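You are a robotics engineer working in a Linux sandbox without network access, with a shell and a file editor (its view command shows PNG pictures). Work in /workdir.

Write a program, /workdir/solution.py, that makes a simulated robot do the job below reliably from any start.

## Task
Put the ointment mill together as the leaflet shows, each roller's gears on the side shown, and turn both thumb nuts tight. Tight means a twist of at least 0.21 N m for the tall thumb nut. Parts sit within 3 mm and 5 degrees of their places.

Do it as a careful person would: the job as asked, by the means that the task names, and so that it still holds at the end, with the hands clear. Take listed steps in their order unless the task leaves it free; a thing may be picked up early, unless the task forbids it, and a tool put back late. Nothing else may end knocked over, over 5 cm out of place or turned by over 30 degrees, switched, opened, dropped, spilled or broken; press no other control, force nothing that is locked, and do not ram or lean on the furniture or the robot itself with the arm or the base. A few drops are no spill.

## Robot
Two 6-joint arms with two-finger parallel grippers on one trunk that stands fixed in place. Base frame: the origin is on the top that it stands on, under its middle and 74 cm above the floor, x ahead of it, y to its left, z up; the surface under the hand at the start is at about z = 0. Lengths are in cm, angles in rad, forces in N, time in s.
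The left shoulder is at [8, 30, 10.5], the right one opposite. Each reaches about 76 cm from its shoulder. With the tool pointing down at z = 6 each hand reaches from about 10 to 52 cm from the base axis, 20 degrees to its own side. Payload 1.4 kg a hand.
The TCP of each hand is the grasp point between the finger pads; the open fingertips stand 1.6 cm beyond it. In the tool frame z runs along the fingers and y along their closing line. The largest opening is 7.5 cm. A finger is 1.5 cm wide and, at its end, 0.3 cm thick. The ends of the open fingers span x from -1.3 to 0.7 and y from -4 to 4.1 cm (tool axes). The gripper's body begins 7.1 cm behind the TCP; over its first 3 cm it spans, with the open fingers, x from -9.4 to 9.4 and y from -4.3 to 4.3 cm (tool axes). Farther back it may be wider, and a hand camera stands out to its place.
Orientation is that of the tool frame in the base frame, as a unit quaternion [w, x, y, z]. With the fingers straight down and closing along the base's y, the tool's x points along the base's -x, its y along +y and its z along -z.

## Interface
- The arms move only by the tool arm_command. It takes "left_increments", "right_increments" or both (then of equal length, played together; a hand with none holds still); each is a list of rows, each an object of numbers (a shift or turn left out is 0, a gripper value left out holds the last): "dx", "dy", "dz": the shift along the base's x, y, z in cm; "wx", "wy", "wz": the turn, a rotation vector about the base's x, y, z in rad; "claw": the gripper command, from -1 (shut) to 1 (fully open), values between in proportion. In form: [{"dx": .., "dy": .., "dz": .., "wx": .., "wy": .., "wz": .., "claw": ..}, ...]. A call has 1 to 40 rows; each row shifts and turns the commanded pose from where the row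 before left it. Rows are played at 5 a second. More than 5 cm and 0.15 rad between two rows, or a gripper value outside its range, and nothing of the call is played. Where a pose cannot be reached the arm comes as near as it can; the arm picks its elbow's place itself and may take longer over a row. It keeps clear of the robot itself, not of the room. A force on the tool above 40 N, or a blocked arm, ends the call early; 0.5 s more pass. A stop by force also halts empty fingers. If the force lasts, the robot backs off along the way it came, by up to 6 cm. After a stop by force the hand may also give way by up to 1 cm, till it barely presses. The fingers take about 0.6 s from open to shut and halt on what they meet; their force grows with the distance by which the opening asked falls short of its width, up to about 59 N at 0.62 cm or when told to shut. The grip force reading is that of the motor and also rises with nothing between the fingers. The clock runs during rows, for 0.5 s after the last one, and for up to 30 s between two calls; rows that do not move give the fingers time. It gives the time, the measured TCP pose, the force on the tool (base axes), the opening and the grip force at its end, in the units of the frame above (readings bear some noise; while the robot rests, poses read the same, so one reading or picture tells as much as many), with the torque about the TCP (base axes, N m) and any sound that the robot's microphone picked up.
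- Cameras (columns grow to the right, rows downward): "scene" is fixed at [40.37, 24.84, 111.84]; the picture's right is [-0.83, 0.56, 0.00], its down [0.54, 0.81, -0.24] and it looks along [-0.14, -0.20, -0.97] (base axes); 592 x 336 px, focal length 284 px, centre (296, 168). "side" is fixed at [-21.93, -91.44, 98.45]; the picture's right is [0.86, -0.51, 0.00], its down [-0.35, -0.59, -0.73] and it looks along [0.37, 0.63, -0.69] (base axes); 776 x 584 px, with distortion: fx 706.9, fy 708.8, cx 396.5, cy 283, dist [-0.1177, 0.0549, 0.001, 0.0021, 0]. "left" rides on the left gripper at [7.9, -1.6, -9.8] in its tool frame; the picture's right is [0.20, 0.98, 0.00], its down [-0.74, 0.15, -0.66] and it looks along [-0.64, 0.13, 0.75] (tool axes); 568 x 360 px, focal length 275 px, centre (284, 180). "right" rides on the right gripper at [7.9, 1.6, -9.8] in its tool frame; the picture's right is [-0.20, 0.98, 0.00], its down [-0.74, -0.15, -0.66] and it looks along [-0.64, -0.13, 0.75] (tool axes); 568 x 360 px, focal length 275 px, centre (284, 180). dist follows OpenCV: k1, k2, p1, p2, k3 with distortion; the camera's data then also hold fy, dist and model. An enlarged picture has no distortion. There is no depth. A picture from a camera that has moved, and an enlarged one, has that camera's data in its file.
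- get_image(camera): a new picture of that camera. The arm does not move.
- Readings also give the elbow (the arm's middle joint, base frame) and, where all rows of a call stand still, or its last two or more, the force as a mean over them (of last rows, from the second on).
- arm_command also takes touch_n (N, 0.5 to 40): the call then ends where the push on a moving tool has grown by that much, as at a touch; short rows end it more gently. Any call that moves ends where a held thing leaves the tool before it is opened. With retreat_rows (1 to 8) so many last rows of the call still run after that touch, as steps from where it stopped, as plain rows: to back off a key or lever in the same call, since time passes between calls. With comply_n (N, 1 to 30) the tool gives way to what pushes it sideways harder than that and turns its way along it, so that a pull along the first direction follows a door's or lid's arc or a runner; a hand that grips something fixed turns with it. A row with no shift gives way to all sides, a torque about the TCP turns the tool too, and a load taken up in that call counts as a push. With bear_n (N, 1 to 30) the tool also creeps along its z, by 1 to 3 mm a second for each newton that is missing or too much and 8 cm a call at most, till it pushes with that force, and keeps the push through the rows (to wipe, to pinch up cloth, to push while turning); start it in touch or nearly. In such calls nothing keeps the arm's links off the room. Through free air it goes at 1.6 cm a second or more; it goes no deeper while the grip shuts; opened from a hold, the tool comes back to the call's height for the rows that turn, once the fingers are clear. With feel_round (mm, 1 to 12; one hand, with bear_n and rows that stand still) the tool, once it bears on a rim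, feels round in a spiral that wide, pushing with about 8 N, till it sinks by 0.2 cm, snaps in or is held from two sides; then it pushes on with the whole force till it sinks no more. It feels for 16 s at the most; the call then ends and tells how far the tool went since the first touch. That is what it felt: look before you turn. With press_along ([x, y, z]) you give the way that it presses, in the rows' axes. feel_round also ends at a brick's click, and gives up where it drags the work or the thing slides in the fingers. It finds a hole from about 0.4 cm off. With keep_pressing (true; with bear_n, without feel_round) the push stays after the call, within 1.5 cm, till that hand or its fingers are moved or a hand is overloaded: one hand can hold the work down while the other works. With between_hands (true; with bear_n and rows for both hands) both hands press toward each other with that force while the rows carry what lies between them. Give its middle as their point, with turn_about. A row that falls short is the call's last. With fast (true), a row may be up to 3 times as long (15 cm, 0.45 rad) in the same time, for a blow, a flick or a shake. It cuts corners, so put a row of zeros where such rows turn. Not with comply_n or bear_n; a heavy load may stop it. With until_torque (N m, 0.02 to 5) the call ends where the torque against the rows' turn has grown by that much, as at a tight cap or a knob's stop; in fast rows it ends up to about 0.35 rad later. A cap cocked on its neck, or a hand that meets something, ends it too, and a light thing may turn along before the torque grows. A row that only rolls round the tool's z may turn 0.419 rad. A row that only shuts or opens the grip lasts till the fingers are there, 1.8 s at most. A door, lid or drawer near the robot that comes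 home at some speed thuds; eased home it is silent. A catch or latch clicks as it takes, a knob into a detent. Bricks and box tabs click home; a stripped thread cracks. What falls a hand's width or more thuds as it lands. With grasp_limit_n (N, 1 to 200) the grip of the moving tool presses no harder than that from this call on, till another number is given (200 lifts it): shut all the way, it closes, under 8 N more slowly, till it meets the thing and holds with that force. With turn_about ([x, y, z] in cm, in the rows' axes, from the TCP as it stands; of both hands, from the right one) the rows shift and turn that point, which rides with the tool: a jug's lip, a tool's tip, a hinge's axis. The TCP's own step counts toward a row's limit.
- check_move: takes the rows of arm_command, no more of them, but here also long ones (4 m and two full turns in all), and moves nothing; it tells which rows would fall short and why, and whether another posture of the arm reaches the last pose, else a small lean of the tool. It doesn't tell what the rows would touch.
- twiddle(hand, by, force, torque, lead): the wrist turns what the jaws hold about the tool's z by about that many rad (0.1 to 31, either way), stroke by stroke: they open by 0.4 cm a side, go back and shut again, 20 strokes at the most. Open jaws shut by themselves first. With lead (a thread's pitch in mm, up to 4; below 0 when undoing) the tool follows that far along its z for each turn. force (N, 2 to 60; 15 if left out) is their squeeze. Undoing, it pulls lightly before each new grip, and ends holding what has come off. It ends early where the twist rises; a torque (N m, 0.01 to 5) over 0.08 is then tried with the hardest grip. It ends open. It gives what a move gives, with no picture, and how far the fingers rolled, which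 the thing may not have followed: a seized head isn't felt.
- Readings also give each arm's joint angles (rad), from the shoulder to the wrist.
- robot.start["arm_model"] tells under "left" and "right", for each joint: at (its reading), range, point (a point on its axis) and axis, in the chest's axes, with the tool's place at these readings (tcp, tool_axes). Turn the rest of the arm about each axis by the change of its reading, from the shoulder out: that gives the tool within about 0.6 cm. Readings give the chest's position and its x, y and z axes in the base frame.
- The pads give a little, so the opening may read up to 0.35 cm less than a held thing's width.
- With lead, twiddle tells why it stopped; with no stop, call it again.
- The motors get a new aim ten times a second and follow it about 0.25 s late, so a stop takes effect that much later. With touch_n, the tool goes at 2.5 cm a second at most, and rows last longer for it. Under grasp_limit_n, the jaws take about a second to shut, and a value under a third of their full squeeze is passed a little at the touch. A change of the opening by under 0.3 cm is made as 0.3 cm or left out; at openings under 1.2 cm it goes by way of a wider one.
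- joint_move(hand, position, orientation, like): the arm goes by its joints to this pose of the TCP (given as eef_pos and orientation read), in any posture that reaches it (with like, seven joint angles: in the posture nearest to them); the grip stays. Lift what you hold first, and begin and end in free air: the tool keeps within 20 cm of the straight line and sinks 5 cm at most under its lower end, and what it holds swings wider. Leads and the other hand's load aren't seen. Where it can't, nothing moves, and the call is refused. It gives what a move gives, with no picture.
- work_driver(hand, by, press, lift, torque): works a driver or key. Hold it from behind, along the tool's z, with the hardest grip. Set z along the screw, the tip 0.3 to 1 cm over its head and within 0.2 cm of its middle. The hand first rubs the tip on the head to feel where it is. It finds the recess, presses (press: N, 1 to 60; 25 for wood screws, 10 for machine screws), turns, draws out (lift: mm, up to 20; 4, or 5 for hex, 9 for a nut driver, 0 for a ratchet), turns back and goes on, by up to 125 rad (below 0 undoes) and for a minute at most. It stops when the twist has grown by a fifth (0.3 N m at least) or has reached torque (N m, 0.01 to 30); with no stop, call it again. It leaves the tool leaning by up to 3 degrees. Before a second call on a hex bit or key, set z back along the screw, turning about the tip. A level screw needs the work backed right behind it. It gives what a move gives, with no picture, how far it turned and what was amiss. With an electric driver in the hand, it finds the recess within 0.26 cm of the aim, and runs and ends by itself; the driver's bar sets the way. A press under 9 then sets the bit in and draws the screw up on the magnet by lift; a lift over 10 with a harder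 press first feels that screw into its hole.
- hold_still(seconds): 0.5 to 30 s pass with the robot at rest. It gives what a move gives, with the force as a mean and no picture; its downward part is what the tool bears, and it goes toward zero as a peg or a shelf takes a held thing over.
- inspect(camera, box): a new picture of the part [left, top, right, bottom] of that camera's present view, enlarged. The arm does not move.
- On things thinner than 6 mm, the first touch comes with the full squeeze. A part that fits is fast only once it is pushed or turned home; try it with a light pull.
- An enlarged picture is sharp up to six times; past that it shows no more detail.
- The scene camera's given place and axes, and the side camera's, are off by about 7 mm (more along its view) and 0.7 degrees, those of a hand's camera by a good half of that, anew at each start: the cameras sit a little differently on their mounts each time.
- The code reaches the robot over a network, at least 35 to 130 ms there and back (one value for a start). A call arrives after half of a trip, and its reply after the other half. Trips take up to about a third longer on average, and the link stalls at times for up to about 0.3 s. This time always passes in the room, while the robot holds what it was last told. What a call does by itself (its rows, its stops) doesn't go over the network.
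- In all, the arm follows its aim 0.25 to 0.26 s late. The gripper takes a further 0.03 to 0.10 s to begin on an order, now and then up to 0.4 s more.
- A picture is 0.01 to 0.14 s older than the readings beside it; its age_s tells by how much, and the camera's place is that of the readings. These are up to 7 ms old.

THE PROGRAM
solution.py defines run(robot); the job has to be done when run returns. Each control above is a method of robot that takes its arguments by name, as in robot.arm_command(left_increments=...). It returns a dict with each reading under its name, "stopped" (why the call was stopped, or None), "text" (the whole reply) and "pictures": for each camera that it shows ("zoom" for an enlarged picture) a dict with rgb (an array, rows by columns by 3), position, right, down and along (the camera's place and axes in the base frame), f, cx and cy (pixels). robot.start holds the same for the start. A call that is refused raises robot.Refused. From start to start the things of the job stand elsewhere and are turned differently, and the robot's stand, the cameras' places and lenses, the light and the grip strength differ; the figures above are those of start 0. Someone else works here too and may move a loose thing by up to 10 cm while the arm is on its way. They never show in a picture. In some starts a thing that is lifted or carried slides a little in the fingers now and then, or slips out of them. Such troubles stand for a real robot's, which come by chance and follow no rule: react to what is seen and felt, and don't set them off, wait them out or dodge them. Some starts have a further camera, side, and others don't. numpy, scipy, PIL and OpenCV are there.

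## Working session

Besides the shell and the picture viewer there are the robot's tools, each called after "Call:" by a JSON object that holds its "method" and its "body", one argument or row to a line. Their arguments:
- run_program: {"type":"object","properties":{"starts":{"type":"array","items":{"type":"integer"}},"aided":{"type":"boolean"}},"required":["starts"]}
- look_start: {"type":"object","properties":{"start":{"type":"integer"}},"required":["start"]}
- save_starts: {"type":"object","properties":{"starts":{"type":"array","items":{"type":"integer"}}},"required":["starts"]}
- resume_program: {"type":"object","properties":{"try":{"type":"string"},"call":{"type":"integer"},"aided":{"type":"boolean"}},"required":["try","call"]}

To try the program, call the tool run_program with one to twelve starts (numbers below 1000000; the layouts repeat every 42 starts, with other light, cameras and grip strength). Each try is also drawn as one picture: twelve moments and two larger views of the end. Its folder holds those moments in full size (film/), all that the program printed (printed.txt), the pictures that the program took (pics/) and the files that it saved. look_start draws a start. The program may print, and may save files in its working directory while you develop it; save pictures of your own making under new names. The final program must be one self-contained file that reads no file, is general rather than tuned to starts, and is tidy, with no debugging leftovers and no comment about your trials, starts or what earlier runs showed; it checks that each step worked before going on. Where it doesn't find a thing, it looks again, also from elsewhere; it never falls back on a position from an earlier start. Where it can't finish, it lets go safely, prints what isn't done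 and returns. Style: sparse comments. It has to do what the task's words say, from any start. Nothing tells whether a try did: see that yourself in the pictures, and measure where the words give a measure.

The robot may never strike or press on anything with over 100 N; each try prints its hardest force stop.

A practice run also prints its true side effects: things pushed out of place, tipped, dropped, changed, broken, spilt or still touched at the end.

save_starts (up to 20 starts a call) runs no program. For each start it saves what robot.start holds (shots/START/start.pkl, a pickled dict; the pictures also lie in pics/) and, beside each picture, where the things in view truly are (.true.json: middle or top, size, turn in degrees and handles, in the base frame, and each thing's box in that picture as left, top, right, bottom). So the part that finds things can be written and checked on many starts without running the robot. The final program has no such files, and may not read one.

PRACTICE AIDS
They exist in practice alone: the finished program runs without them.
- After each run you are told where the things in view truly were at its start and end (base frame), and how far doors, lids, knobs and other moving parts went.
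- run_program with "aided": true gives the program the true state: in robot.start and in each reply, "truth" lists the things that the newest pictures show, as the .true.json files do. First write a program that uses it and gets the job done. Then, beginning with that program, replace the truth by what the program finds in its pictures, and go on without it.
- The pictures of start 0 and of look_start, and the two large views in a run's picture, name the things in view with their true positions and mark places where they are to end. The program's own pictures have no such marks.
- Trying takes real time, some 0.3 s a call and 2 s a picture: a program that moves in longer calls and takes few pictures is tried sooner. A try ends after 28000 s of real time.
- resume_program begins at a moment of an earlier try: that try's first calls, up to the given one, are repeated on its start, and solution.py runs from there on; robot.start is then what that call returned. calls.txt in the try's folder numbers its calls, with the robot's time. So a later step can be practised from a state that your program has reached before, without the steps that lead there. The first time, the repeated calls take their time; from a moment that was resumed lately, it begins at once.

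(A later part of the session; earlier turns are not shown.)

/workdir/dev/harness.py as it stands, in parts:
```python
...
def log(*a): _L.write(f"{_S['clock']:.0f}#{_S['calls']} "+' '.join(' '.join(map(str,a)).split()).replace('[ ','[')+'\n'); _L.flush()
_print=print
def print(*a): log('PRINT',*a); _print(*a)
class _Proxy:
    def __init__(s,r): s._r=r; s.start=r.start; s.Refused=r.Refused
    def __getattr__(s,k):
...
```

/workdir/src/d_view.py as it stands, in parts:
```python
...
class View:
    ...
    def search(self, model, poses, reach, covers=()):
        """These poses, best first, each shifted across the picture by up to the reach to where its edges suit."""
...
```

```bash
cd /workdir && grep -E "STROKE|WRENCH" runs/024_start101/log.txt | cut -c1-150
```

```text
718#384 STROKE 0 False [-0.14 0.17 0.1 ] [-1.5 -1.6 0.2] TRUE [4.6 6.2 15.2] yaw 121 tilt 0 mine-true [-0. 0.1 -0.1] myaw 3
735#392 STROKE 1 False [-0.27 0.21 0.16] [-0.5 -1.2 0. ] TRUE [4.6 6.2 15.2] yaw -4 tilt 0 mine-true [-0. 0.1 -0.1] myaw 38
753#401 STROKE 2 False [-0.24 0.4 0.09] [-0.9 -0.9 -0.1] TRUE [4.6 6.2 15.1] yaw -133 tilt 0 mine-true [-0. 0.1 0. ] myaw
769#409 STROKE 3 False [-0.33 0.17 0.09] [-1.4 -2.2 -0.1] TRUE [4.6 6.2 15.1] yaw 102 tilt 0 mine-true [-0. 0.1 0. ] myaw 3
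786#418 STROKE 4 True [-0.25 0.35 -0.02] [0.3 0. -0.1] TRUE [4.6 6.2 15.1] yaw -25 tilt 0 mine-true [-0. 0.1 0. ] myaw 3
799#427 WRENCH [0. 12. -17. 23. 8. 35.] [0.07 -0.36 0.15] [5.3 1.1 3.5] 2.66 TRUE [4.6 6.3 15.1] yaw -26
800#429 WRENCH [0. 20. -27. 34. 11. 42.] [0.17 -0.53 0.12] [4.5 0.1 3.7] 2.66 TRUE [4.6 6.3 15.1] yaw -27
801#431 WRENCH [-1. 13. -17. 23. 12. 28.] [-0.02 -0.15 0.11] [5.9 3. 3.3] 2.66 TRUE [4.6 6.2 15.1] yaw -29
802#433 WRENCH [-1. 18. -25. 30. 13. 37.] [0.19 -0.42 0.14] [4.8 1.8 3.1] 2.66 TRUE [4.6 6.3 15.1] yaw -31
803#435 WRENCH [-1. 14. -20. 24. 13. 27.] [0.1 -0.28 0.12] [5.3 2. 3.8] 2.66 TRUE [4.6 6.3 15.1] yaw -33
804#437 WRENCH [-4. 14. -19. 24. 17. 28.] [-0.04 -0.25 0.12] [4.9 1.9 4.1] 2.66 TRUE [4.6 6.2 15.1] yaw -35
805#439 WRENCH [-2. 17. -23. 28. 16. 33.] [0.2 -0.4 0.17] [4.9 0.4 3.3] 2.66 TRUE [4.6 6.3 15.1] yaw -36
806#441 WRENCH [-2. 13. -18. 22. 14. 26.] [-0.09 -0.16 0.1 ] [6.1 1.9 4.9] 2.66 TRUE [4.6 6.2 15.1] yaw -38
807#443 WRENCH [-1. 14. -20. 24. 14. 30.] [-0.03 -0.12 0.12] [5.4 1.3 4.4] 2.66 TRUE [4.6 6.2 15.1] yaw -40
808#445 WRENCH [-2. 11. -15. 19. 15. 26.] [-0.13 -0.16 0.1 ] [5.5 1.7 4.8] 2.66 TRUE [4.6 6.2 15.1] yaw -41
809#447 WRENCH [-0. 15. -22. 25. 12. 27.] [0.13 -0.34 0.12] [5.1 0.6 2.6] 2.66 TRUE [4.6 6.3 15.1] yaw -43
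810#449 WRENCH [-1. 14. -20. 23. 13. 25.] [-0.08 -0.13 0.12] [4.9 2.5 4.3] 2.66 TRUE [4.6 6.2 15.1] yaw -45
811#451 WRENCH [0. 12. -17. 19. 10. 21.] [-0.11 -0.1 0.13] [5.7 2.7 5.4] 2.66 TRUE [4.6 6.2 15.1] yaw -47
812#453 WRENCH [-1. 11. -15. 17. 12. 20.] [-0.12 -0.09 0.1 ] [5.9 1.5 3.9] 2.66 TRUE [4.6 6.2 15.1] yaw -49
812#455 WRENCH [-2. 11. -16. 18. 15. 27.] [-0.05 -0.07 0.15] [5.3 1.5 5.4] 2.66 TRUE [4.6 6.2 15.1] yaw -50
813#457 WRENCH [-2. 12. -16. 18. 14. 23.] [-0.06 -0.16 0.12] [5.2 2. 4. ] 2.66 TRUE [4.6 6.2 15.1] yaw -52
814#459 WRENCH [-2. 12. -16. 18. 14. 22.] [-0.08 -0.13 0.11] [6.2 2.5 4. ] 2.66 TRUE [4.6 6.2 15.1] yaw -54
815#461 WRENCH [-3. 12. -16. 19. 16. 28.] [-0.06 -0.13 0.11] [5. 1.9 3.8] 2.66 TRUE [4.6 6.2 15.1] yaw -55
816#463 WRENCH [-2. 12. -16. 19. 16. 26.] [-0.06 -0.14 0.12] [4.1 1.9 4.3] 2.66 TRUE [4.6 6.2 15.1] yaw -57
828#473 STROKE 6 True [0. 0.21 0.14] [2. 0. 1.3] TRUE [4.6 6.2 15.1] yaw -69 tilt 0 mine-true [-0. 0.1 -0. ] myaw 3
839#483 WRENCH [-0. 9. -12. 18. 6. 30.] [0.06 -0.22 0.14] [5. 2.2 4.7] 2.66 TRUE [4.6 6.3 15.1] yaw -70
840#485 WRENCH [-0. 17. -23. 30. 9. 40.] [0.14 -0.55 0.15] [3.9 0.6 3.6] 2.66 TRUE [4.6 6.3 15.1] yaw -71
841#487 WRENCH [-1. 16. -22. 28. 10. 37.] [-0.04 -0.44 0.14] [4.9 1.5 4.1] 2.66 TRUE [4.6 6.2 15.1] yaw -74
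842#489 WRENCH [-2. 18. -25. 31. 12. 40.] [0. -0.48 0.1 ] [4. 1.4 3.4] 2.66 TRUE [4.6 6.3 15.1] yaw -75
843#491 WRENCH [-1. 14. -18. 23. 11. 29.] [0.01 -0.3 0.1 ] [6.4 0.9 3.3] 2.66 TRUE [4.6 6.3 15.1] yaw -77
844#493 WRENCH [-2. 16. -20. 25. 13. 30.] [-0.07 -0.22 0.14] [5.8 2.1 4.5] 2.66 TRUE [4.6 6.2 15.1] yaw -80
844#495 WRENCH [-3. 12. -15. 20. 15. 26.] [-0.07 -0.17 0.1 ] [5.5 1.4 4.2] 2.66 TRUE [4.6 6.2 15.1] yaw -82
845#497 WRENCH [-2. 15. -19. 24. 13. 26.] [0.11 -0.3 0.13] [6.6 1.7 3.6] 2.66 TRUE [4.6 6.3 15.1] yaw -83
846#499 WRENCH [-4. 14. -18. 22. 15. 26.] [0. -0.14 0.1 ] [5.7 1.5 4.5] 2.66 TRUE [4.6 6.2 15.1] yaw -86
847#501 WRENCH [-6. 17. -21. 27. 21. 34.] [0.07 -0.23 0.12] [4.8 0.4 3.4] 2.66 TRUE [4.6 6.3 15.1] yaw -87
848#503 WRENCH [-5. 16. -20. 25. 16. 26.] [-0.12 -0.13 0.14] [7. 1.7 3.9] 2.66 TRUE [4.6 6.2 15.1] yaw -90
849#505 WRENCH [-7. 15. -19. 23. 21. 27.] [-0.06 -0.13 0.1 ] [4.9 1.3 3.6] 2.66 TRUE [4.6 6.2 15.1] yaw -91
850#507 WRENCH [-6. 18. -23. 27. 20. 27.] [0. -0.19 0.13] [5.9 1.6 3.5] 2.66 TRUE [4.6 6.3 15.1] yaw -93
851#509 WRENCH [-7. 18. -23. 28. 21. 28.] [-0.08 -0.1 0.12] [5.3 1.7 4.4] 2.66 TRUE [4.6 6.2 15.1] yaw -95
852#511 WRENCH [-6. 11. -13. 16. 18. 17.] [-0.04 0.07 0.11] [5.7 2.1 4.2] 2.66 TRUE [4.6 6.2 15.1] yaw -98
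853#513 WRENCH [-7. 11. -13. 17. 23. 23.] [-0.09 -0.02 0.1 ] [5.8 1.9 4.5] 2.66 TRUE [4.6 6.2 15. ] yaw -99
854#515 WRENCH [-6. 16. -20. 23. 19. 23.] [0.09 -0.06 0.12] [6.3 1.8 2.6] 2.66 TRUE [4.6 6.3 15. ] yaw -101
855#517 WRENCH [-4. 15. -20. 24. 17. 25.] [-0.12 0.12 0.08] [6.2 2.1 4.1] 2.66 TRUE [4.6 6.2 15. ] yaw -103
856#519 WRENCH [-6. 14. -17. 21. 19. 24.] [-0.08 -0.07 0.14] [6. 1.8 4.8] 2.66 TRUE [4.6 6.2 15. ] yaw -105
872#529 STROKE 8 False [-0.26 0.13 0.08] [0.4 0.3 0.3] TRUE [4.6 6.2 15. ] yaw 127 tilt 0 mine-true [-0. 0.1 0.1] myaw 3
890#538 STROKE 9 False [-0.2 0.1 0.04] [-0.1 0.4 -0.2] TRUE [4.6 6.2 15. ] yaw 4 tilt 0 mine-true [-0. 0.1 0.1] myaw 38
906#546 STROKE 10 False [-0.24 0.27 0.08] [0.2 0.1 -0.2] TRUE [4.6 6.2 14.9] yaw -123 tilt 0 mine-true [-0. 0.1 0.1] myaw
920#555 STROKE 11 True [-0.01 0.12 0.08] [1.2 -0.1 0.3] TRUE [4.6 6.2 14.9] yaw -139 tilt 0 mine-true [-0. 0.1 0.1] myaw
931#565 WRENCH [1. 12. -16. 20. 6. 30.] [0.14 -0.2 0.09] [3.9 2.1 1.3] 2.66 TRUE [4.6 6.3 14.9] yaw -139
932#567 WRENCH [-1. 15. -20. 24. 12. 34.] [-0.02 -0.35 0.13] [5.1 1.5 3.6] 2.66 TRUE [4.6 6.2 14.9] yaw -141
933#569 WRENCH [-1. 18. -24. 28. 13. 33.] [-0.1 -0.13 0.12] [6.7 2.7 4.1] 2.66 TRUE [4.6 6.2 14.9] yaw -143
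934#571 WRENCH [-1. 17. -23. 26. 14. 28.] [0.08 -0.4 0.13] [5.2 1.6 4.2] 2.66 TRUE [4.6 6.3 14.9] yaw -144
935#573 WRENCH [-4. 14. -18. 22. 18. 30.] [-0.03 -0.24 0.11] [5.3 2.3 3.1] 2.66 TRUE [4.6 6.2 14.9] yaw -146
936#575 WRENCH [-2. 17. -22. 27. 18. 34.] [0.12 -0.25 0.1 ] [3.9 1.3 4.1] 2.66 TRUE [4.6 6.3 14.9] yaw -148
937#577 WRENCH [-2. 18. -23. 28. 19. 35.] [0.14 -0.43 0.08] [5.2 1.5 3. ] 2.66 TRUE [4.6 6.3 14.9] yaw -149
938#579 WRENCH [-3. 14. -18. 21. 20. 28.] [0.02 -0.16 0.13] [5.7 0.8 3.6] 2.66 TRUE [4.6 6.3 14.9] yaw -152
939#581 WRENCH [-2. 16. -21. 25. 18. 29.] [0.13 -0.32 0.12] [5.8 1.8 2.9] 2.66 TRUE [4.6 6.3 14.9] yaw -153
940#583 WRENCH [-3. 13. -16. 18. 18. 25.] [-0.06 -0.13 0.12] [5.7 1. 4. ] 2.66 TRUE [4.6 6.2 14.9] yaw -155
941#585 WRENCH [-2. 18. -23. 25. 16. 29.] [0.11 -0.3 0.12] [5.8 1.9 2.6] 2.66 TRUE [4.6 6.3 14.9] yaw -157
942#587 WRENCH [-1. 15. -20. 20. 15. 21.] [-0.06 -0.12 0.15] [5.7 1.3 5.2] 2.66 TRUE [4.6 6.2 14.9] yaw -159
943#589 WRENCH [-3. 14. -18. 19. 19. 25.] [-0.25 0.01 0.11] [6.3 3. 6.2] 2.66 TRUE [4.6 6.2 14.9] yaw -161
944#591 WRENCH [-3. 17. -21. 23. 18. 27.] [-0.07 -0.09 0.11] [5.9 2. 4.3] 2.66 TRUE [4.6 6.2 14.9] yaw -162
945#593 WRENCH [-2. 17. -22. 23. 18. 28.] [-0.03 -0.12 0.13] [6.5 1.6 4.3] 2.66 TRUE [4.6 6.2 14.9] yaw -164
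946#595 WRENCH [-2. 15. -19. 19. 17. 24.] [-0.06 -0.09 0.13] [5.6 2.2 3.8] 2.66 TRUE [4.6 6.2 14.9] yaw -166
947#597 WRENCH [-2. 14. -18. 18. 16. 21.] [-0.05 -0.08 0.14] [5.5 2.9 3.5] 2.66 TRUE [4.6 6.2 14.9] yaw -168
948#599 WRENCH [-4. 14. -18. 18. 21. 27.] [-0.2 -0.05 0.12] [5.5 2.8 4.2] 2.66 TRUE [4.6 6.2 14.9] yaw -169
948#601 WRENCH [-2. 13. -17. 17. 17. 21.] [-0.07 -0.15 0.14] [5.8 2.7 4.8] 2.66 TRUE [4.6 6.2 14.9] yaw -171
963#610 STROKE 13 False [-0.13 0.03 0.05] [0.8 0.8 -0.7] TRUE [4.6 6.2 14.9] yaw 63 tilt 0 mine-true [-0. 0.1 0.1] myaw 38
980#618 STROKE 14 False [-0.41 0.24 0.09] [2.2 0. 0.2] TRUE [4.6 6.2 14.9] yaw -64 tilt 0 mine-true [-0. 0.1 0. ] myaw 3
998#627 STROKE 15 False [-0.18 0.25 0.03] [-1. -0.6 0.4] TRUE [4.6 6.2 14.8] yaw 170 tilt 0 mine-true [-0. 0.1 0.1] myaw 3
1012#636 STROKE 16 True [0.11 0.43 0.09] [0.9 -1.1 0.6] TRUE [4.6 6.3 14.8] yaw 159 tilt 0 mine-true [-0. -0. 0.1] myaw 3
1022#645 WRENCH [1. 12. -18. 24. 7. 37.] [0.2 -0.39 0.09] [2.2 0.9 0.6] 2.66 TRUE [4.6 6.3 14.8] yaw 159
1022#647 WRENCH [-2. 21. -29. 36. 13. 44.] [0.02 -0.28 0.12] [5.3 1.8 4.2] 2.66 TRUE [4.6 6.2 14.8] yaw 157
1023#649 WRENCH [-2. 12. -17. 22. 14. 29.] [-0.02 -0.17 0.09] [5.4 2.5 4.5] 2.66 TRUE [4.6 6.2 14.8] yaw 155
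1024#651 WRENCH [-1. 14. -19. 24. 15. 33.] [0.23 -0.4 0.14] [4.9 0.4 3.3] 2.66 TRUE [4.6 6.3 14.8] yaw 154
1025#653 WRENCH [-1. 17. -23. 29. 15. 36.] [0.19 -0.48 0.1 ] [4. 0. 2.6] 2.66 TRUE [4.6 6.3 14.8] yaw 152
1026#655 WRENCH [-3. 15. -19. 24. 18. 30.] [-0.03 -0.23 0.11] [5.7 1.1 4.2] 2.66 TRUE [4.6 6.3 14.8] yaw 150
1027#657 WRENCH [-4. 14. -18. 24. 20. 34.] [0.05 -0.27 0.12] [5.1 1.8 4. ] 2.66 TRUE [4.6 6.2 14.8] yaw 149
1028#659 WRENCH [-4. 17. -22. 27. 20. 33.] [0.02 -0.3 0.12] [5.2 2.4 4.4] 2.66 TRUE [4.6 6.2 14.8] yaw 147
1029#661 WRENCH [-4. 20. -27. 32. 21. 36.] [0.18 -0.41 0.14] [3.7 1.1 4.4] 2.66 TRUE [4.6 6.3 14.8] yaw 145
1030#663 WRENCH [-4. 19. -26. 29. 20. 34.] [0.18 -0.4 0.05] [3.6 0.9 2.4] 2.66 TRUE [4.6 6.3 14.8] yaw 144
1031#665 WRENCH [-5. 18. -23. 26. 21. 30.] [-0.09 -0.14 0.08] [5.5 2.1 4.4] 2.66 TRUE [4.6 6.2 14.8] yaw 142
1032#667 WRENCH [-3. 20. -27. 29. 18. 30.] [0.03 -0.34 0.17] [5.1 2.1 3.9] 2.66 TRUE [4.6 6.2 14.8] yaw 140
1033#669 WRENCH [-3. 18. -25. 27. 18. 30.] [-0.04 -0.27 0.13] [4.3 2.3 3.6] 2.66 TRUE [4.6 6.2 14.8] yaw 138
1034#671 WRENCH [-3. 17. -22. 24. 17. 30.] [-0.09 -0.24 0.13] [5.1 1.9 3.8] 2.66 TRUE [4.6 6.2 14.8] yaw 137
1035#673 WRENCH [-3. 16. -21. 23. 19. 29.] [-0.06 -0.26 0.1 ] [4.7 1.9 4.2] 2.66 TRUE [4.6 6.2 14.8] yaw 135
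1036#675 WRENCH [-3. 16. -21. 24. 19. 32.] [-0.04 -0.23 0.11] [6.2 2.1 3.3] 2.66 TRUE [4.6 6.2 14.8] yaw 133
1037#677 WRENCH [-3. 17. -22. 24. 20. 31.] [-0.08 -0.26 0.12] [5.1 1.5 4. ] 2.66 TRUE [4.6 6.2 14.8] yaw 132
1038#679 WRENCH [-3. 16. -21. 23. 19. 27.] [-0.05 -0.16 0.15] [5.4 2.2 3.8] 2.66 TRUE [4.6 6.2 14.8] yaw 130
1039#681 WRENCH [-2. 16. -21. 22. 16. 22.] [-0.05 -0.12 0.11] [5.2 2.1 4.2] 2.66 TRUE [4.6 6.2 14.8] yaw 128
1053#690 STROKE 18 False [-0.4 0.21 0.1 ] [1.3 0.8 0.5] TRUE [4.6 6.2 14.8] yaw 2 tilt 0 mine-true [-0. 0.1 0. ] myaw 38
1071#699 STROKE 19 False [-0.17 0.23 0.09] [-2.2 -1.7 -0.5] TRUE [4.6 6.2 14.7] yaw -125 tilt 0 mine-true [-0. 0.1 0.1] myaw
1088#707 STROKE 20 False [-0.22 0.14 0.03] [0.9 -1. -0.1] TRUE [4.6 6.2 14.7] yaw 112 tilt 0 mine-true [-0. 0.1 0.1] myaw 3
1104#715 STROKE 21 False [-0.16 0.14 0.09] [1.3 1. 0.1] TRUE [4.6 6.2 14.7] yaw -15 tilt 0 mine-true [-0. 0.1 0.1] myaw 3
1123#724 STROKE 22 True [-0.17 0.26 0.26] [1.3 -0.9 -0.7] TRUE [4.6 6.2 14.6] yaw -135 tilt 0 mine-true [-0. 0.1 0.1] myaw
1136#733 WRENCH [-0. 11. -16. 23. 8. 43.] [0.05 -0.23 0.37] [6.9 0.8 3.7] 2.66 TRUE [4.6 6.2 14.6] yaw -135
1137#735 WRENCH [0. 14. -21. 28. 9. 54.] [0.07 -0.02 0.49] [7.4 1.7 4.4] 2.66 TRUE [4.6 6.2 14.6] yaw -135
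1138#737 WRENCH [-2. 14. -19. 27. 15. 58.] [0.04 -0.04 0.48] [6.1 0.5 3.8] 2.66 TRUE [4.6 6.2 14.6] yaw -135
1138#739 WRENCH [-3. 12. -16. 23. 18. 52.] [0.1 -0.09 0.43] [6.5 0.2 3.9] 2.66 TRUE [4.6 6.2 14.6] yaw -136
1140#741 WRENCH [-4. 15. -20. 27. 23. 56.] [0.08 -0.13 0.37] [6.3 0.3 2.6] 2.66 TRUE [4.6 6.2 14.6] yaw -136
1140#743 WRENCH [-0. 16. -22. 25. 16. 45.] [0.05 -0.01 0.31] [6.7 2.5 3.5] 2.66 TRUE [4.6 6.2 14.6] yaw -136
1141#745 WRENCH [-2. 17. -23. 25. 21. 44.] [0.08 -0.1 0.29] [6.3 2.6 3.7] 2.63 TRUE [4.6 6.2 14.6] yaw -136
1142#747 WRENCH [-1. 16. -20. 21. 18. 38.] [0.08 -0.2 0.24] [6. 1.4 3.2] 2.63 TRUE [4.6 6.2 14.6] yaw -136
1143#749 WRENCH [-1. 15. -19. 18. 19. 36.] [0.02 -0.12 0.24] [7. 2.2 4.1] 2.59 TRUE [4.6 6.2 14.6] yaw -136
1144#751 WRENCH [0. 12. -15. 14. 19. 41.] [0.01 0.01 0.35] [6.9 2.4 3.7] 2.59 TRUE [4.6 6.2 14.6] yaw -136
1145#753 WRENCH [-1. 13. -15. 16. 24. 53.] [0.11 -0.09 0.42] [6.4 2. 2.9] 2.59 TRUE [4.6 6.2 14.6] yaw -136
1146#755 WRENCH [-1. 20. -25. 26. 23. 60.] [0.1 -0.12 0.54] [6.6 1. 3.6] 2.59 TRUE [4.6 6.2 14.6] yaw -137
1147#757 WRENCH [-2. 16. -20. 21. 27. 66.] [0.13 -0.07 0.6 ] [5.6 1.9 2.6] 2.56 TRUE [4.6 6.2 14.6] yaw -138
1148#759 WRENCH [0. 18. -24. 22. 23. 62.] [0.08 0.06 0.65] [6.5 1.7 2.7] 2.56 TRUE [4.6 6.2 14.6] yaw -138
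1149#761 WRENCH [-1. 17. -22. 20. 26. 66.] [0.01 0.06 0.62] [7.2 1.7 4.3] 2.56 TRUE [4.6 6.2 14.6] yaw -140
1150#763 WRENCH [-2. 13. -17. 15. 28. 67.] [0. 0.17 0.62] [7.6 0.7 3.4] 2.56 TRUE [4.6 6.2 14.6] yaw -141
1151#765 WRENCH [-0. 18. -23. 20. 25. 66.] [-0.02 0.23 0.72] [7.2 1.7 4.3] 2.56 TRUE [4.6 6.2 14.6] yaw -143
1152#767 WRENCH [-3. 16. -21. 19. 31. 72.] [-0.04 0.01 0.7 ] [6.7 2. 3.2] 2.56 TRUE [4.6 6.2 14.6] yaw -144
1153#769 WRENCH [-3. 14. -17. 14. 31. 71.] [0.03 0.17 0.73] [6.9 1.8 2.6] 2.59 TRUE [4.6 6.2 14.6] yaw -145
1226#819 STROKE 0 False [-0.13 0.38 0.13] [1. -1.3 1.1] TRUE [4.6 -6.3 15.2] yaw -13 tilt 0 mine-true [0. 0.1 -0.1] myaw 1
1242#827 STROKE 1 False [-0.24 0.27 0.13] [1.2 0.4 -0.1] TRUE [4.6 -6.3 15.2] yaw -147 tilt 0 mine-true [0. 0.1 -0.1] myaw
1260#836 STROKE 2 False [-0.24 0.18 0.05] [-1.9 -0.2 0.2] TRUE [4.6 -6.3 15.1] yaw 80 tilt 0 mine-true [0. 0.1 0. ] myaw 15 fr
1277#844 STROKE 3 False [-0.42 0.39 0.08] [0.4 0.6 -0.3] TRUE [4.6 -6.3 15.1] yaw -52 tilt 0 mine-true [0. 0.1 -0. ] myaw 1
1295#852 STROKE 4 False [-0.24 0.2 0.06] [1. 1. -1.8] TRUE [4.6 -6.3 15.1] yaw 172 tilt 0 mine-true [0. 0.1 -0.1] myaw 1
1312#860 STROKE 5 False [-0.21 0.26 0.09] [-0.9 -1.5 0. ] TRUE [4.6 -6.3 15. ] yaw 38 tilt 0 mine-true [0. 0.1 0. ] myaw 15 fr
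1325#869 STROKE 6 True [0.06 0.14 0.08] [0.6 0.4 0.9] TRUE [4.6 -6.3 15. ] yaw 31 tilt 0 mine-true [0. 0.1 -0. ] myaw 15
1335#878 WRENCH [0. 13. -15. 23. 6. 42.] [-0.04 -0.53 0.1 ] [2.2 -0.7 -0.4] 2.66 TRUE [4.6 -6.3 15. ] yaw 31 t
1336#880 WRENCH [-0. 17. -19. 29. 7. 49.] [-0.07 -0.61 0.11] [3.4 -0.5 1.3] 2.66 TRUE [4.6 -6.3 15. ] yaw 29 t
1337#882 WRENCH [-1. 19. -22. 32. 10. 52.] [-0.04 -0.67 0.12] [2.7 -0.8 1.6] 2.66 TRUE [4.6 -6.3 15. ] yaw 28 t
1338#884 WRENCH [0. 12. -14. 20. 9. 33.] [-0.06 -0.33 0.12] [4.6 0.1 1.9] 2.66 TRUE [4.6 -6.3 15. ] yaw 25 t
1339#886 WRENCH [-4. 19. -21. 31. 14. 51.] [-0.09 -0.69 0.14] [2.3 -0.5 2.7] 2.66 TRUE [4.6 -6.3 15. ] yaw 24 t
1340#888 WRENCH [-1. 14. -16. 23. 11. 36.] [-0.08 -0.41 0.11] [3.7 0.2 2.6] 2.66 TRUE [4.6 -6.3 15. ] yaw 22 t
1340#890 WRENCH [-1. 11. -13. 18. 11. 29.] [-0.04 -0.27 0.1 ] [4.5 -0.3 2. ] 2.66 TRUE [4.6 -6.3 15. ] yaw 20 t
1341#892 WRENCH [-4. 18. -21. 29. 14. 48.] [-0.08 -0.73 0.11] [3.3 0.3 1.8] 2.66 TRUE [4.6 -6.3 15. ] yaw 19 t
1342#894 WRENCH [-1. 14. -16. 22. 12. 36.] [-0.05 -0.45 0.12] [3.5 -0.5 2.2] 2.66 TRUE [4.6 -6.3 15. ] yaw 17 t
1343#896 WRENCH [-2. 16. -19. 26. 12. 43.] [-0.08 -0.58 0.14] [2.4 -0.1 1.1] 2.66 TRUE [4.6 -6.3 15. ] yaw 15 t
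1344#898 WRENCH [1. 17. -20. 26. 10. 38.] [-0.18 -0.3 0.14] [4.3 0.4 1.8] 2.66 TRUE [4.6 -6.3 15. ] yaw 13 t
1345#900 WRENCH [-2. 20. -23. 30. 13. 47.] [-0.21 -0.56 0.1 ] [3.7 0.2 2.1] 2.66 TRUE [4.6 -6.3 15. ] yaw 12 t
1346#902 WRENCH [1. 16. -19. 24. 10. 36.] [-0.07 -0.39 0.11] [4. -0.6 0.9] 2.66 TRUE [4.6 -6.3 15. ] yaw 10 t
1347#904 WRENCH [-0. 11. -13. 17. 11. 28.] [-0.15 -0.41 0.15] [3.3 -0.4 2.2] 2.66 TRUE [4.6 -6.3 15. ] yaw 8 ti
1348#906 WRENCH [1. 19. -23. 28. 12. 40.] [-0.11 -0.48 0.16] [3.5 -0.5 2.1] 2.66 TRUE [4.6 -6.3 15. ] yaw 7 ti
1349#908 WRENCH [-1. 11. -14. 17. 11. 31.] [-0.26 -0.18 0.11] [4.6 0.2 2.6] 2.66 TRUE [4.6 -6.3 15. ] yaw 4 ti
1350#910 WRENCH [-1. 17. -21. 26. 13. 41.] [-0.17 -0.47 0.14] [3.3 0.9 2.2] 2.66 TRUE [4.6 -6.3 15. ] yaw 3 ti
1351#912 WRENCH [-0. 14. -17. 20. 11. 33.] [-0.23 -0.2 0.12] [4.6 0.9 3.1] 2.66 TRUE [4.6 -6.3 15. ] yaw 1 ti
1352#914 WRENCH [-2. 13. -15. 19. 14. 32.] [-0.22 -0.12 0.1 ] [5.5 -0.3 2.8] 2.66 TRUE [4.6 -6.3 15. ] yaw 0 ti
1369#925 STROKE 8 False [-0.18 0.18 0.1 ] [0.3 -0.8 0. ] TRUE [4.6 -6.3 15. ] yaw -133 tilt 0 mine-true [0. 0.1 -0.1] myaw
1383#934 STROKE 9 True [0.07 0.24 0.09] [1.3 0.4 1.3] TRUE [4.6 -6.3 15. ] yaw -143 tilt 0 mine-true [0. 0.1 -0.1] myaw
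1393#943 WRENCH [1. 11. -13. 20. 5. 32.] [0.02 -0.39 0.13] [3.5 -1.2 3.7] 2.66 TRUE [4.6 -6.3 15. ] yaw -143
1394#945 WRENCH [0. 19. -22. 30. 8. 41.] [0.02 -0.48 0.08] [4. -0.5 1.7] 2.66 TRUE [4.6 -6.3 15. ] yaw -144
1394#947 WRENCH [-1. 12. -12. 18. 9. 23.] [-0.09 -0.17 0.13] [5.7 -0.5 3.5] 2.66 TRUE [4.6 -6.3 15. ] yaw -147
1395#949 WRENCH [-3. 14. -15. 23. 13. 33.] [-0.06 -0.23 0.11] [4.3 -0.7 2. ] 2.63 TRUE [4.6 -6.3 15. ] yaw -148
1396#951 WRENCH [-5. 12. -12. 20. 17. 35.] [-0.05 -0.25 0.1 ] [5. -0.3 2.4] 2.63 TRUE [4.6 -6.3 15. ] yaw -150
1397#953 WRENCH [-4. 16. -18. 26. 16. 40.] [0.13 -0.42 0.11] [4.9 -1.3 2.1] 2.63 TRUE [4.6 -6.3 15. ] yaw -151
1398#955 WRENCH [-5. 15. -15. 23. 18. 35.] [-0.1 -0.21 0.11] [4.6 0. 3.6] 2.63 TRUE [4.6 -6.3 15. ] yaw -153
1399#957 WRENCH [-6. 12. -13. 20. 19. 33.] [-0.07 -0.29 0.12] [3.4 -0.1 1.8] 2.63 TRUE [4.6 -6.3 15. ] yaw -154
1400#959 WRENCH [-5. 17. -18. 26. 19. 40.] [0.04 -0.29 0.15] [4.2 -1.9 2.6] 2.63 TRUE [4.6 -6.3 15. ] yaw -156
1401#961 WRENCH [-2. 14. -16. 21. 13. 26.] [0.02 -0.27 0.12] [4.8 -1.1 3. ] 2.63 TRUE [4.6 -6.3 15. ] yaw -157
1402#963 WRENCH [-3. 13. -15. 21. 16. 31.] [0.02 -0.32 0.1 ] [4. -1.1 1.7] 2.63 TRUE [4.6 -6.3 15. ] yaw -159
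1403#965 WRENCH [-4. 13. -15. 20. 17. 33.] [-0.11 -0.29 0.12] [4.4 0.3 2.1] 2.63 TRUE [4.6 -6.3 15. ] yaw -160
1404#967 WRENCH [-2. 12. -14. 18. 15. 31.] [-0.02 -0.33 0.18] [4.3 -0.8 3.1] 2.63 TRUE [4.6 -6.3 15. ] yaw -162
1405#969 WRENCH [-3. 11. -12. 17. 15. 32.] [-0.08 -0.26 0.09] [5. -0.1 1.8] 2.63 TRUE [4.6 -6.3 15. ] yaw -164
1406#971 WRENCH [-2. 11. -12. 16. 16. 34.] [-0.08 -0.31 0.12] [4.2 0.3 2.8] 2.63 TRUE [4.6 -6.3 15. ] yaw -165
1407#973 WRENCH [-0. 13. -14. 18. 12. 31.] [-0.08 -0.29 0.13] [4.2 0.9 2.1] 2.63 TRUE [4.6 -6.3 15. ] yaw -167
1408#975 WRENCH [1. 18. -21. 24. 11. 32.] [-0.06 -0.33 0.1 ] [4.4 0.4 1.8] 2.63 TRUE [4.6 -6.3 15. ] yaw -168
1409#977 WRENCH [-4. 12. -13. 16. 18. 28.] [-0.14 -0.11 0.15] [4.5 -0.4 2. ] 2.63 TRUE [4.6 -6.3 15. ] yaw -170
1410#979 WRENCH [-2. 15. -16. 20. 15. 31.] [-0.16 -0.29 0.14] [4.3 -0.3 2.7] 2.63 TRUE [4.6 -6.3 15. ] yaw -171
1421#989 STROKE 11 True [0. 0.24 0.08] [2.3 0.1 0.8] TRUE [4.6 -6.3 15. ] yaw -178 tilt 0 mine-true [0. 0.1 -0.1] myaw
1432#999 WRENCH [-2. 11. -13. 19. 6. 30.] [0.1 -0.25 0.08] [3.7 -0.6 2.1] 2.63 TRUE [4.6 -6.3 15. ] yaw -179
1433#1001 WRENCH [-3. 19. -22. 29. 10. 35.] [0.07 -0.38 0.12] [4.9 -1.4 1.5] 2.63 TRUE [4.6 -6.3 15. ] yaw -180
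1434#1003 WRENCH [-4. 20. -22. 29. 13. 32.] [-0.05 -0.22 0.12] [4.8 -0.9 3.2] 2.63 TRUE [4.6 -6.3 15. ] yaw 179
1434#1005 WRENCH [-4. 19. -21. 28. 12. 32.] [0. -0.34 0.1 ] [5.2 -1.7 2.5] 2.63 TRUE [4.6 -6.3 15. ] yaw 177
1435#1007 WRENCH [-5. 14. -15. 19. 13. 18.] [0.01 -0.04 0.12] [6.3 -1.8 2.9] 2.63 TRUE [4.6 -6.3 15. ] yaw 175
1436#1009 WRENCH [-6. 17. -18. 26. 16. 35.] [0.06 -0.19 0.09] [4.9 -1.4 2.5] 2.63 TRUE [4.6 -6.3 15. ] yaw 174
1437#1011 WRENCH [-6. 17. -18. 25. 17. 31.] [0.01 -0.38 0.13] [3.8 -0.8 1.6] 2.63 TRUE [4.6 -6.3 15. ] yaw 172
1438#1013 WRENCH [-6. 13. -13. 18. 16. 22.] [0.01 0.01 0.14] [5.2 -0.6 3.4] 2.63 TRUE [4.6 -6.3 15. ] yaw 170
1439#1015 WRENCH [-8. 14. -15. 22. 20. 33.] [-0.07 -0.25 0.12] [4.4 0. 3.1] 2.63 TRUE [4.6 -6.3 15. ] yaw 169
1440#1017 WRENCH [-4. 20. -22. 28. 14. 30.] [0.03 -0.27 0.12] [3.9 -1.5 2.2] 2.63 TRUE [4.6 -6.3 15. ] yaw 167
1441#1019 WRENCH [-4. 19. -21. 27. 14. 31.] [-0.02 -0.35 0.14] [4.5 -0.6 1.3] 2.63 TRUE [4.6 -6.3 15. ] yaw 166
1442#1021 WRENCH [-3. 17. -18. 22. 11. 21.] [0.03 -0.01 0.13] [5.5 -0.5 3.2] 2.63 TRUE [4.6 -6.3 15. ] yaw 164
1443#1023 WRENCH [-5. 18. -20. 25. 17. 33.] [-0.06 -0.25 0.12] [3.9 -0.9 2.5] 2.59 TRUE [4.6 -6.3 15. ] yaw 163
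1444#1025 WRENCH [-4. 16. -17. 21. 14. 25.] [0.04 0.05 0.12] [6.1 -1.4 3. ] 2.59 TRUE [4.6 -6.3 15. ] yaw 161
1445#1027 WRENCH [-3. 21. -23. 28. 13. 31.] [-0.03 -0.27 0.14] [4.5 -1. 2.2] 2.59 TRUE [4.6 -6.3 15. ] yaw 160
1446#1029 WRENCH [-7. 15. -15. 19. 19. 25.] [-0.06 0. 0.08] [4.8 0.2 2.6] 2.59 TRUE [4.6 -6.3 15. ] yaw 158
1447#1031 WRENCH [-4. 19. -21. 25. 17. 32.] [-0.03 -0.26 0.11] [4.5 -0.6 2.7] 2.59 TRUE [4.6 -6.3 15. ] yaw 157
1448#1033 WRENCH [-3. 16. -18. 21. 13. 20.] [0. -0.09 0.1 ] [4.3 -1. 3.4] 2.59 TRUE [4.6 -6.3 15. ] yaw 155
1449#1035 WRENCH [-3. 19. -22. 26. 15. 32.] [-0.12 -0.22 0.14] [4.2 0.1 3.7] 2.59 TRUE [4.6 -6.3 15. ] yaw 154
1463#1044 STROKE 13 False [-0.22 0.33 0.12] [0.2 -0.3 -0.6] TRUE [4.6 -6.3 14.9] yaw 20 tilt 0 mine-true [0. 0.1 -0. ] myaw 15
1480#1052 STROKE 14 False [-0.13 0.27 0.08] [-0.2 -1.5 -0.4] TRUE [4.6 -6.3 14.9] yaw -115 tilt 0 mine-true [0. 0.1 -0. ] myaw
1497#1060 STROKE 15 False [-0.24 0.27 0.06] [-0.5 -2.2 0.1] TRUE [4.6 -6.3 14.8] yaw 111 tilt 0 mine-true [0. 0.1 0. ] myaw 15 f
1513#1068 STROKE 16 False [-0.36 0.26 0.09] [-0.5 -0.9 -0.2] TRUE [4.6 -6.3 14.8] yaw -19 tilt 0 mine-true [0. 0.1 -0. ] myaw 1
1530#1076 STROKE 17 False [-0.15 0.38 0.07] [0.3 0.1 -0.4] TRUE [4.6 -6.3 14.8] yaw -156 tilt 0 mine-true [0. 0.1 -0. ] myaw
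1547#1084 STROKE 18 False [-0.17 0.3 0.1 ] [-0.5 -2. 0.4] TRUE [4.6 -6.3 14.7] yaw 70 tilt 0 mine-true [0. 0.1 0. ] myaw 15 fr
1564#1093 STROKE 19 False [-0.27 0.19 0.11] [0.6 0. 0.4] TRUE [4.6 -6.3 14.7] yaw -63 tilt 0 mine-true [0. 0.1 -0. ] myaw 1
1578#1102 STROKE 20 True [-0.03 0.04 0.11] [-0.1 -0.4 -0.7] TRUE [4.6 -6.3 14.7] yaw -71 tilt 0 mine-true [0. 0.1 -0.1] myaw 1
1588#1112 WRENCH [-1. 10. -11. 18. 5. 38.] [0.09 -0.35 0.13] [3.7 -1. 1.3] 2.63 TRUE [4.6 -6.3 14.7] yaw -71
1589#1114 WRENCH [-2. 20. -24. 31. 8. 40.] [0.03 -0.41 0.1 ] [4.6 0.2 2.7] 2.63 TRUE [4.6 -6.3 14.7] yaw -72
1590#1116 WRENCH [-3. 16. -19. 24. 11. 30.] [0.02 -0.26 0.17] [4.3 -1.1 1.4] 2.63 TRUE [4.6 -6.3 14.7] yaw -74
1591#1118 WRENCH [-3. 17. -20. 26. 12. 33.] [0.01 -0.35 0.12] [4.3 -1.2 2.7] 2.63 TRUE [4.6 -6.3 14.7] yaw -76
1592#1120 WRENCH [-4. 17. -20. 26. 13. 34.] [0.02 -0.39 0.13] [4.1 -1.3 1.9] 2.63 TRUE [4.6 -6.3 14.7] yaw -77
1593#1122 WRENCH [-4. 14. -17. 23. 14. 36.] [0.01 -0.37 0.1 ] [3.2 -1. 2.3] 2.63 TRUE [4.6 -6.3 14.7] yaw -79
1594#1124 WRENCH [-5. 15. -17. 23. 15. 33.] [-0.07 -0.28 0.11] [4.3 -1. 2. ] 2.63 TRUE [4.6 -6.3 14.7] yaw -81
1595#1126 WRENCH [-6. 12. -13. 19. 16. 30.] [-0.03 -0.24 0.1 ] [4.2 -0.7 3.9] 2.63 TRUE [4.6 -6.3 14.7] yaw -83
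1596#1128 WRENCH [-6. 10. -11. 17. 17. 32.] [-0.02 -0.26 0.13] [3.4 -0.1 3.9] 2.63 TRUE [4.6 -6.3 14.7] yaw -84
1597#1130 WRENCH [-2. 13. -15. 20. 11. 28.] [0.06 -0.32 0.09] [4.5 -1.4 1.8] 2.63 TRUE [4.6 -6.3 14.7] yaw -86
1598#1132 WRENCH [-2. 12. -15. 20. 12. 32.] [-0.04 -0.28 0.12] [4.7 0. 2.3] 2.63 TRUE [4.6 -6.3 14.7] yaw -87
1599#1134 WRENCH [-3. 14. -16. 22. 13. 32.] [0.04 -0.28 0.13] [4. -1.7 2.3] 2.63 TRUE [4.6 -6.3 14.7] yaw -89
1600#1136 WRENCH [-2. 15. -18. 23. 12. 28.] [-0.01 -0.29 0.13] [4.1 0. 2.9] 2.63 TRUE [4.6 -6.3 14.7] yaw -91
1601#1138 WRENCH [-2. 14. -17. 21. 12. 27.] [0.03 -0.27 0.14] [4.8 -0.7 1.7] 2.63 TRUE [4.6 -6.3 14.7] yaw -92
1602#1140 WRENCH [-4. 14. -17. 21. 15. 29.] [-0.12 -0.15 0.1 ] [4.3 -0.8 2.7] 2.63 TRUE [4.6 -6.3 14.7] yaw -94
1602#1142 WRENCH [-4. 17. -20. 25. 14. 28.] [0.01 -0.3 0.12] [5.1 -0.2 0.9] 2.63 TRUE [4.6 -6.3 14.7] yaw -95
1604#1144 WRENCH [-6. 15. -17. 22. 17. 27.] [0.02 -0.28 0.14] [3.4 -1.1 2.1] 2.63 TRUE [4.6 -6.3 14.7] yaw -97
1604#1146 WRENCH [-5. 17. -21. 26. 17. 32.] [-0.17 -0.09 0.12] [4.9 -0.1 2.4] 2.63 TRUE [4.6 -6.3 14.7] yaw -98
1605#1148 WRENCH [-5. 19. -23. 28. 16. 28.] [-0.03 -0.27 0.12] [3.9 -0.9 2.6] 2.63 TRUE [4.6 -6.3 14.7] yaw -100
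1620#1157 STROKE 22 False [-0.35 0.19 0.15] [0.8 -0.4 0.4] TRUE [4.6 -6.3 14.6] yaw 127 tilt 0 mine-true [0. 0.1 0. ] myaw 15 f
1635#1167 STROKE 23 True [0.03 0.06 0.28] [0.2 -0.9 0.1] TRUE [4.6 -6.3 14.6] yaw 115 tilt 0 mine-true [0. 0.1 0. ] myaw 15 f
1647#1178 WRENCH [0. 13. -14. 21. 5. 37.] [0.12 -0.2 0.23] [2.7 -1.1 0.3] 2.59 TRUE [4.6 -6.3 14.6] yaw 115
1648#1180 WRENCH [-1. 19. -21. 31. 8. 46.] [0.07 -0.28 0.33] [4.7 -2. 2.9] 2.59 TRUE [4.6 -6.3 14.6] yaw 114
1649#1182 WRENCH [0. 16. -18. 27. 8. 41.] [0.03 0.1 0.35] [6.2 -1.6 3.2] 2.59 TRUE [4.6 -6.3 14.6] yaw 112
1650#1184 WRENCH [0. 14. -15. 23. 8. 38.] [0.13 0. 0.42] [5.7 -2.1 3.4] 2.59 TRUE [4.6 -6.3 14.6] yaw 111
1651#1186 WRENCH [-1. 19. -20. 31. 11. 52.] [0.01 -0.16 0.37] [4.5 -1. 2. ] 2.59 TRUE [4.6 -6.3 14.6] yaw 110
1652#1188 WRENCH [-2. 13. -13. 22. 13. 47.] [0.06 0.05 0.42] [5.1 -1.7 2.1] 2.59 TRUE [4.6 -6.3 14.6] yaw 108
1652#1190 WRENCH [-4. 17. -18. 30. 17. 62.] [0.07 -0.2 0.47] [5.2 -1.5 2.9] 2.59 TRUE [4.6 -6.3 14.6] yaw 107
1654#1192 WRENCH [-3. 16. -17. 29. 17. 57.] [0.03 -0.18 0.45] [4.7 -1.3 2.5] 2.59 TRUE [4.6 -6.3 14.6] yaw 105
1654#1194 WRENCH [-3. 15. -17. 28. 17. 58.] [0.02 -0.07 0.48] [4.7 -2.4 2.3] 2.59 TRUE [4.6 -6.3 14.6] yaw 104
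1655#1196 WRENCH [-6. 15. -16. 29. 22. 65.] [0.01 -0.08 0.5 ] [5.2 -1.4 2.2] 2.59 TRUE [4.6 -6.3 14.6] yaw 103
1656#1198 WRENCH [-6. 15. -14. 26. 23. 64.] [0.08 -0.19 0.52] [6. -2.3 1.6] 2.59 TRUE [4.6 -6.3 14.6] yaw 101
1657#1200 WRENCH [-5. 16. -17. 28. 22. 68.] [0.06 -0.15 0.59] [4.8 -2.3 2.5] 2.59 TRUE [4.6 -6.3 14.6] yaw 100
1658#1202 WRENCH [-3. 20. -22. 33. 18. 69.] [0.08 -0.14 0.53] [4.6 -1.5 2.1] 2.59 TRUE [4.6 -6.3 14.6] yaw 99 t
1659#1204 WRENCH [-5. 16. -17. 28. 22. 68.] [0. -0.13 0.59] [4. -2.2 2.1] 2.59 TRUE [4.6 -6.3 14.6] yaw 97 t
1660#1206 WRENCH [-0. 23. -26. 37. 15. 70.] [0.08 -0.16 0.61] [3.4 -2.8 3.3] 2.59 TRUE [4.6 -6.3 14.6] yaw 96 t
1661#1208 WRENCH [-3. 24. -27. 38. 20. 78.] [-0.04 -0.17 0.62] [4.7 -1.1 1.1] 2.59 TRUE [4.6 -6.3 14.6] yaw 95 t
1662#1210 WRENCH [-2. 20. -22. 33. 18. 72.] [0.07 -0.01 0.66] [5.7 -2.5 1.9] 2.59 TRUE [4.6 -6.3 14.6] yaw 93 t
1663#1212 WRENCH [-2. 21. -24. 34. 19. 76.] [0.05 -0.06 0.68] [4.7 -3. 3.8] 2.59 TRUE [4.6 -6.3 14.6] yaw 91 t
1664#1214 WRENCH [-4. 18. -20. 30. 22. 77.] [0.02 -0.1 0.69] [4.1 -1.4 3.2] 2.59 TRUE [4.6 -6.3 14.6] yaw 90 t
```

```bash
cd /workdir && cat > dev/a1.py <<'E'
import re,glob,numpy as np
np.set_printoptions(precision=2,suppress=True,linewidth=200)
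for d in sorted(glob.glob('runs/024_start*')):
    series=[];cur=[];ends=[]
    for l in open(d+'/log.txt'):
        if 'WRENCH' in l:
            b=re.findall(r'\[([^\]]*)\]',l); y=re.search(r'yaw (-?\d+)',l)
            cur.append((float(b[1].split()[2]),int(y.group(1)) if y else np.nan,float(b[3].split()[2]) if len(b)>3 else 0))
        elif 'claw' in l and cur: series.append(np.array(cur)); cur=[]
        if 'STROKE' in l and 'False' in l: ends.append(float(re.findall(r'\[([^\]]*)\]',l)[0].split()[2]))
    free=[s for s in series if s[-1,2]>14.65]
    F=np.array([s[:,0] for s in free if len(s)==19])
    print(d[-8:],'free',len(F),'mean %.2f sd %.3f max %.2f'%(F.mean(),F.std(),F.max()),'ends %.2f max %.2f'%(np.mean(ends),max(ends)))
    for s in series:
        if s[-1,2]<14.65 and s[:,0].max()>.22: print('    M',(s[::2,0]*100).astype(int),'yaw',((s[0,1]-s[::6,1]+180)%360-180))
E
python3 dev/a1.py; ./lg 24 95 "CHECKPOINT 8" KEY | grep -E "identify" | cut -c1-90 | head -4; grep identify runs/024_start95/log.txt | head -3 | cut -c1-330
```

```text
start101 free 8 mean 0.12 sd 0.020 max 0.18 ends 0.09 max 0.16
    M [37 48 37 28 24 42 60 62 72 73] yaw [ 0.  1.  3. 10.]
    M [23 35 37 47 48 52 53 61 66 69] yaw [ 0.  8. 16. 25.]
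_start80 free 35 mean 0.11 sd 0.022 max 0.18 ends 0.07 max 0.14
    M [ 30  73  78  87  92  95 100  96 106  92] yaw [ 0.  8. 16. 23.]
    M [28 37 44 51 54 60 69 70 59 53] yaw [ 0. 10. 18. 22.]
_start86 free 44 mean 0.13 sd 0.023 max 0.25 ends 0.10 max 0.14
    M [17 26 34 40 44 48 51 59 62 63] yaw [ 0.  9. 19. 27.]
    M [17 54 57 62 66 68 78 81 81 82] yaw [ 0.  8. 17. 25.]
_start88 free 26 mean 0.11 sd 0.022 max 0.18 ends 0.09 max 0.16
    M [ 30  83  89  97  90 107 103 115 118 117] yaw [ 0.  9. 18. 26.]
    M [28 34 37 48 52 53 56 67 67 65] yaw [ 0.  9. 18. 25.]
_start89 free 41 mean 0.13 sd 0.021 max 0.19 ends 0.11 max 0.17
    M [19 21 25 25 30 34 39 48 47 55] yaw [ 0.  9. 20. 29.]
    M [22 24 34 28 35 42 43 48 50 56] yaw [ 0.  8. 19. 28.]
_start94 free 14 mean 0.11 sd 0.021 max 0.18 ends 0.09 max 0.15
    M [17 37 41 42 44 51 51 64 66 67] yaw [ 0.  6. 15. 23.]
    M [24 61 70 72 68 84 82 90 96 95] yaw [ 0.  5. 14. 21.]
_start95 free 38 mean 0.11 sd 0.021 max 0.17 ends 0.07 max 0.12
    M [27 37 36 45 51 55 57 61 66 72] yaw [ 0.  8. 17. 24.]
_start97 free 6 mean 0.12 sd 0.022 max 0.18 ends 0.10 max 0.19
    M [ 20  27  37  61  84 101 103  98  91  80] yaw [ 0.  1.  5. 10.]
    M [28 60 63 56 48 44 31 28 70 73] yaw [0. 4. 6. 9.]
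2560#2796 identify v222 2s missing ['thumb nut'] frame[-0.5 -0.5]-1 leaflet[-0.2 -0.2]-0 r
2577#2803 identify v223 3s missing ['thumb nut'] frame[-0.5 -0.5]-1 leaflet[-0.2 -0.2]-0 r
2593#2809 identify v224 3s missing ['thumb nut'] frame[-0.5 -0.5]-1 leaflet[-0.2 -0.2]-0 r
2609#2814 identify v225 2s missing ['thumb nut'] frame[-0.5 -0.5]-1 leaflet[-0.2 -0.2]-0 r
18#13 identify v1 12s missing ['thumb nut'] frame[-0.3 0.1]0 leaflet[-0. 0.4]-0 rack[-0.5 0.1]0 red g[-0.5 0.1]0 yellow[-0.5 0.1]0 green[-0.5 0.1]0 drip pan[-1.1 0. ]0 chute[-0.2 0.3]0 hopper[0. 0.2]0 bearing bar[-0.1 0.3]-0 bearing bar[-0.2 0.5]1 thumb nut[-0.3 0. ]24 other thing@[59.4 6.5]34 other thing@[68.3 51.4]45 other thi
45#20 identify v2 11s missing ['thumb nut'] frame[-0.3 0.1]0 leaflet[-0. 0.4]-0 rack[-0.5 0.1]0 red g[-0.5 0.1]0 yellow[-0.5 0.1]0 green[-0.5 0.1]0 drip pan[-1.1 0. ]1 chute[-0.2 0.3]0 hopper[0. 0.2]0 bearing bar[-0.1 0.3]-0 bearing bar[-0.2 0.5]1 thumb nut[-0.3 0. ]24 other thing@[59.4 6.5]34 other thing@[69.8 -71.4]48 other th
69#26 identify v3 10s missing ['thumb nut'] frame[-0.3 0.1]0 leaflet[-0. 0.4]-0 rack[-0.5 0.1]0 red g[-0.5 0.1]0 yellow[-0.5 0.1]0 green[-0.5 0.1]0 drip pan[-0.4 -0.5]0 chute[-0.2 0.3]0 hopper[0. 0.2]0 bearing bar[-0.1 0.3]-0 bearing bar[-0.2 0.5]1 thumb nut[-0.3 0. ]24 other thing@[59.4 6.5]34 other thing@[69.8 -71.4]48 other t
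```

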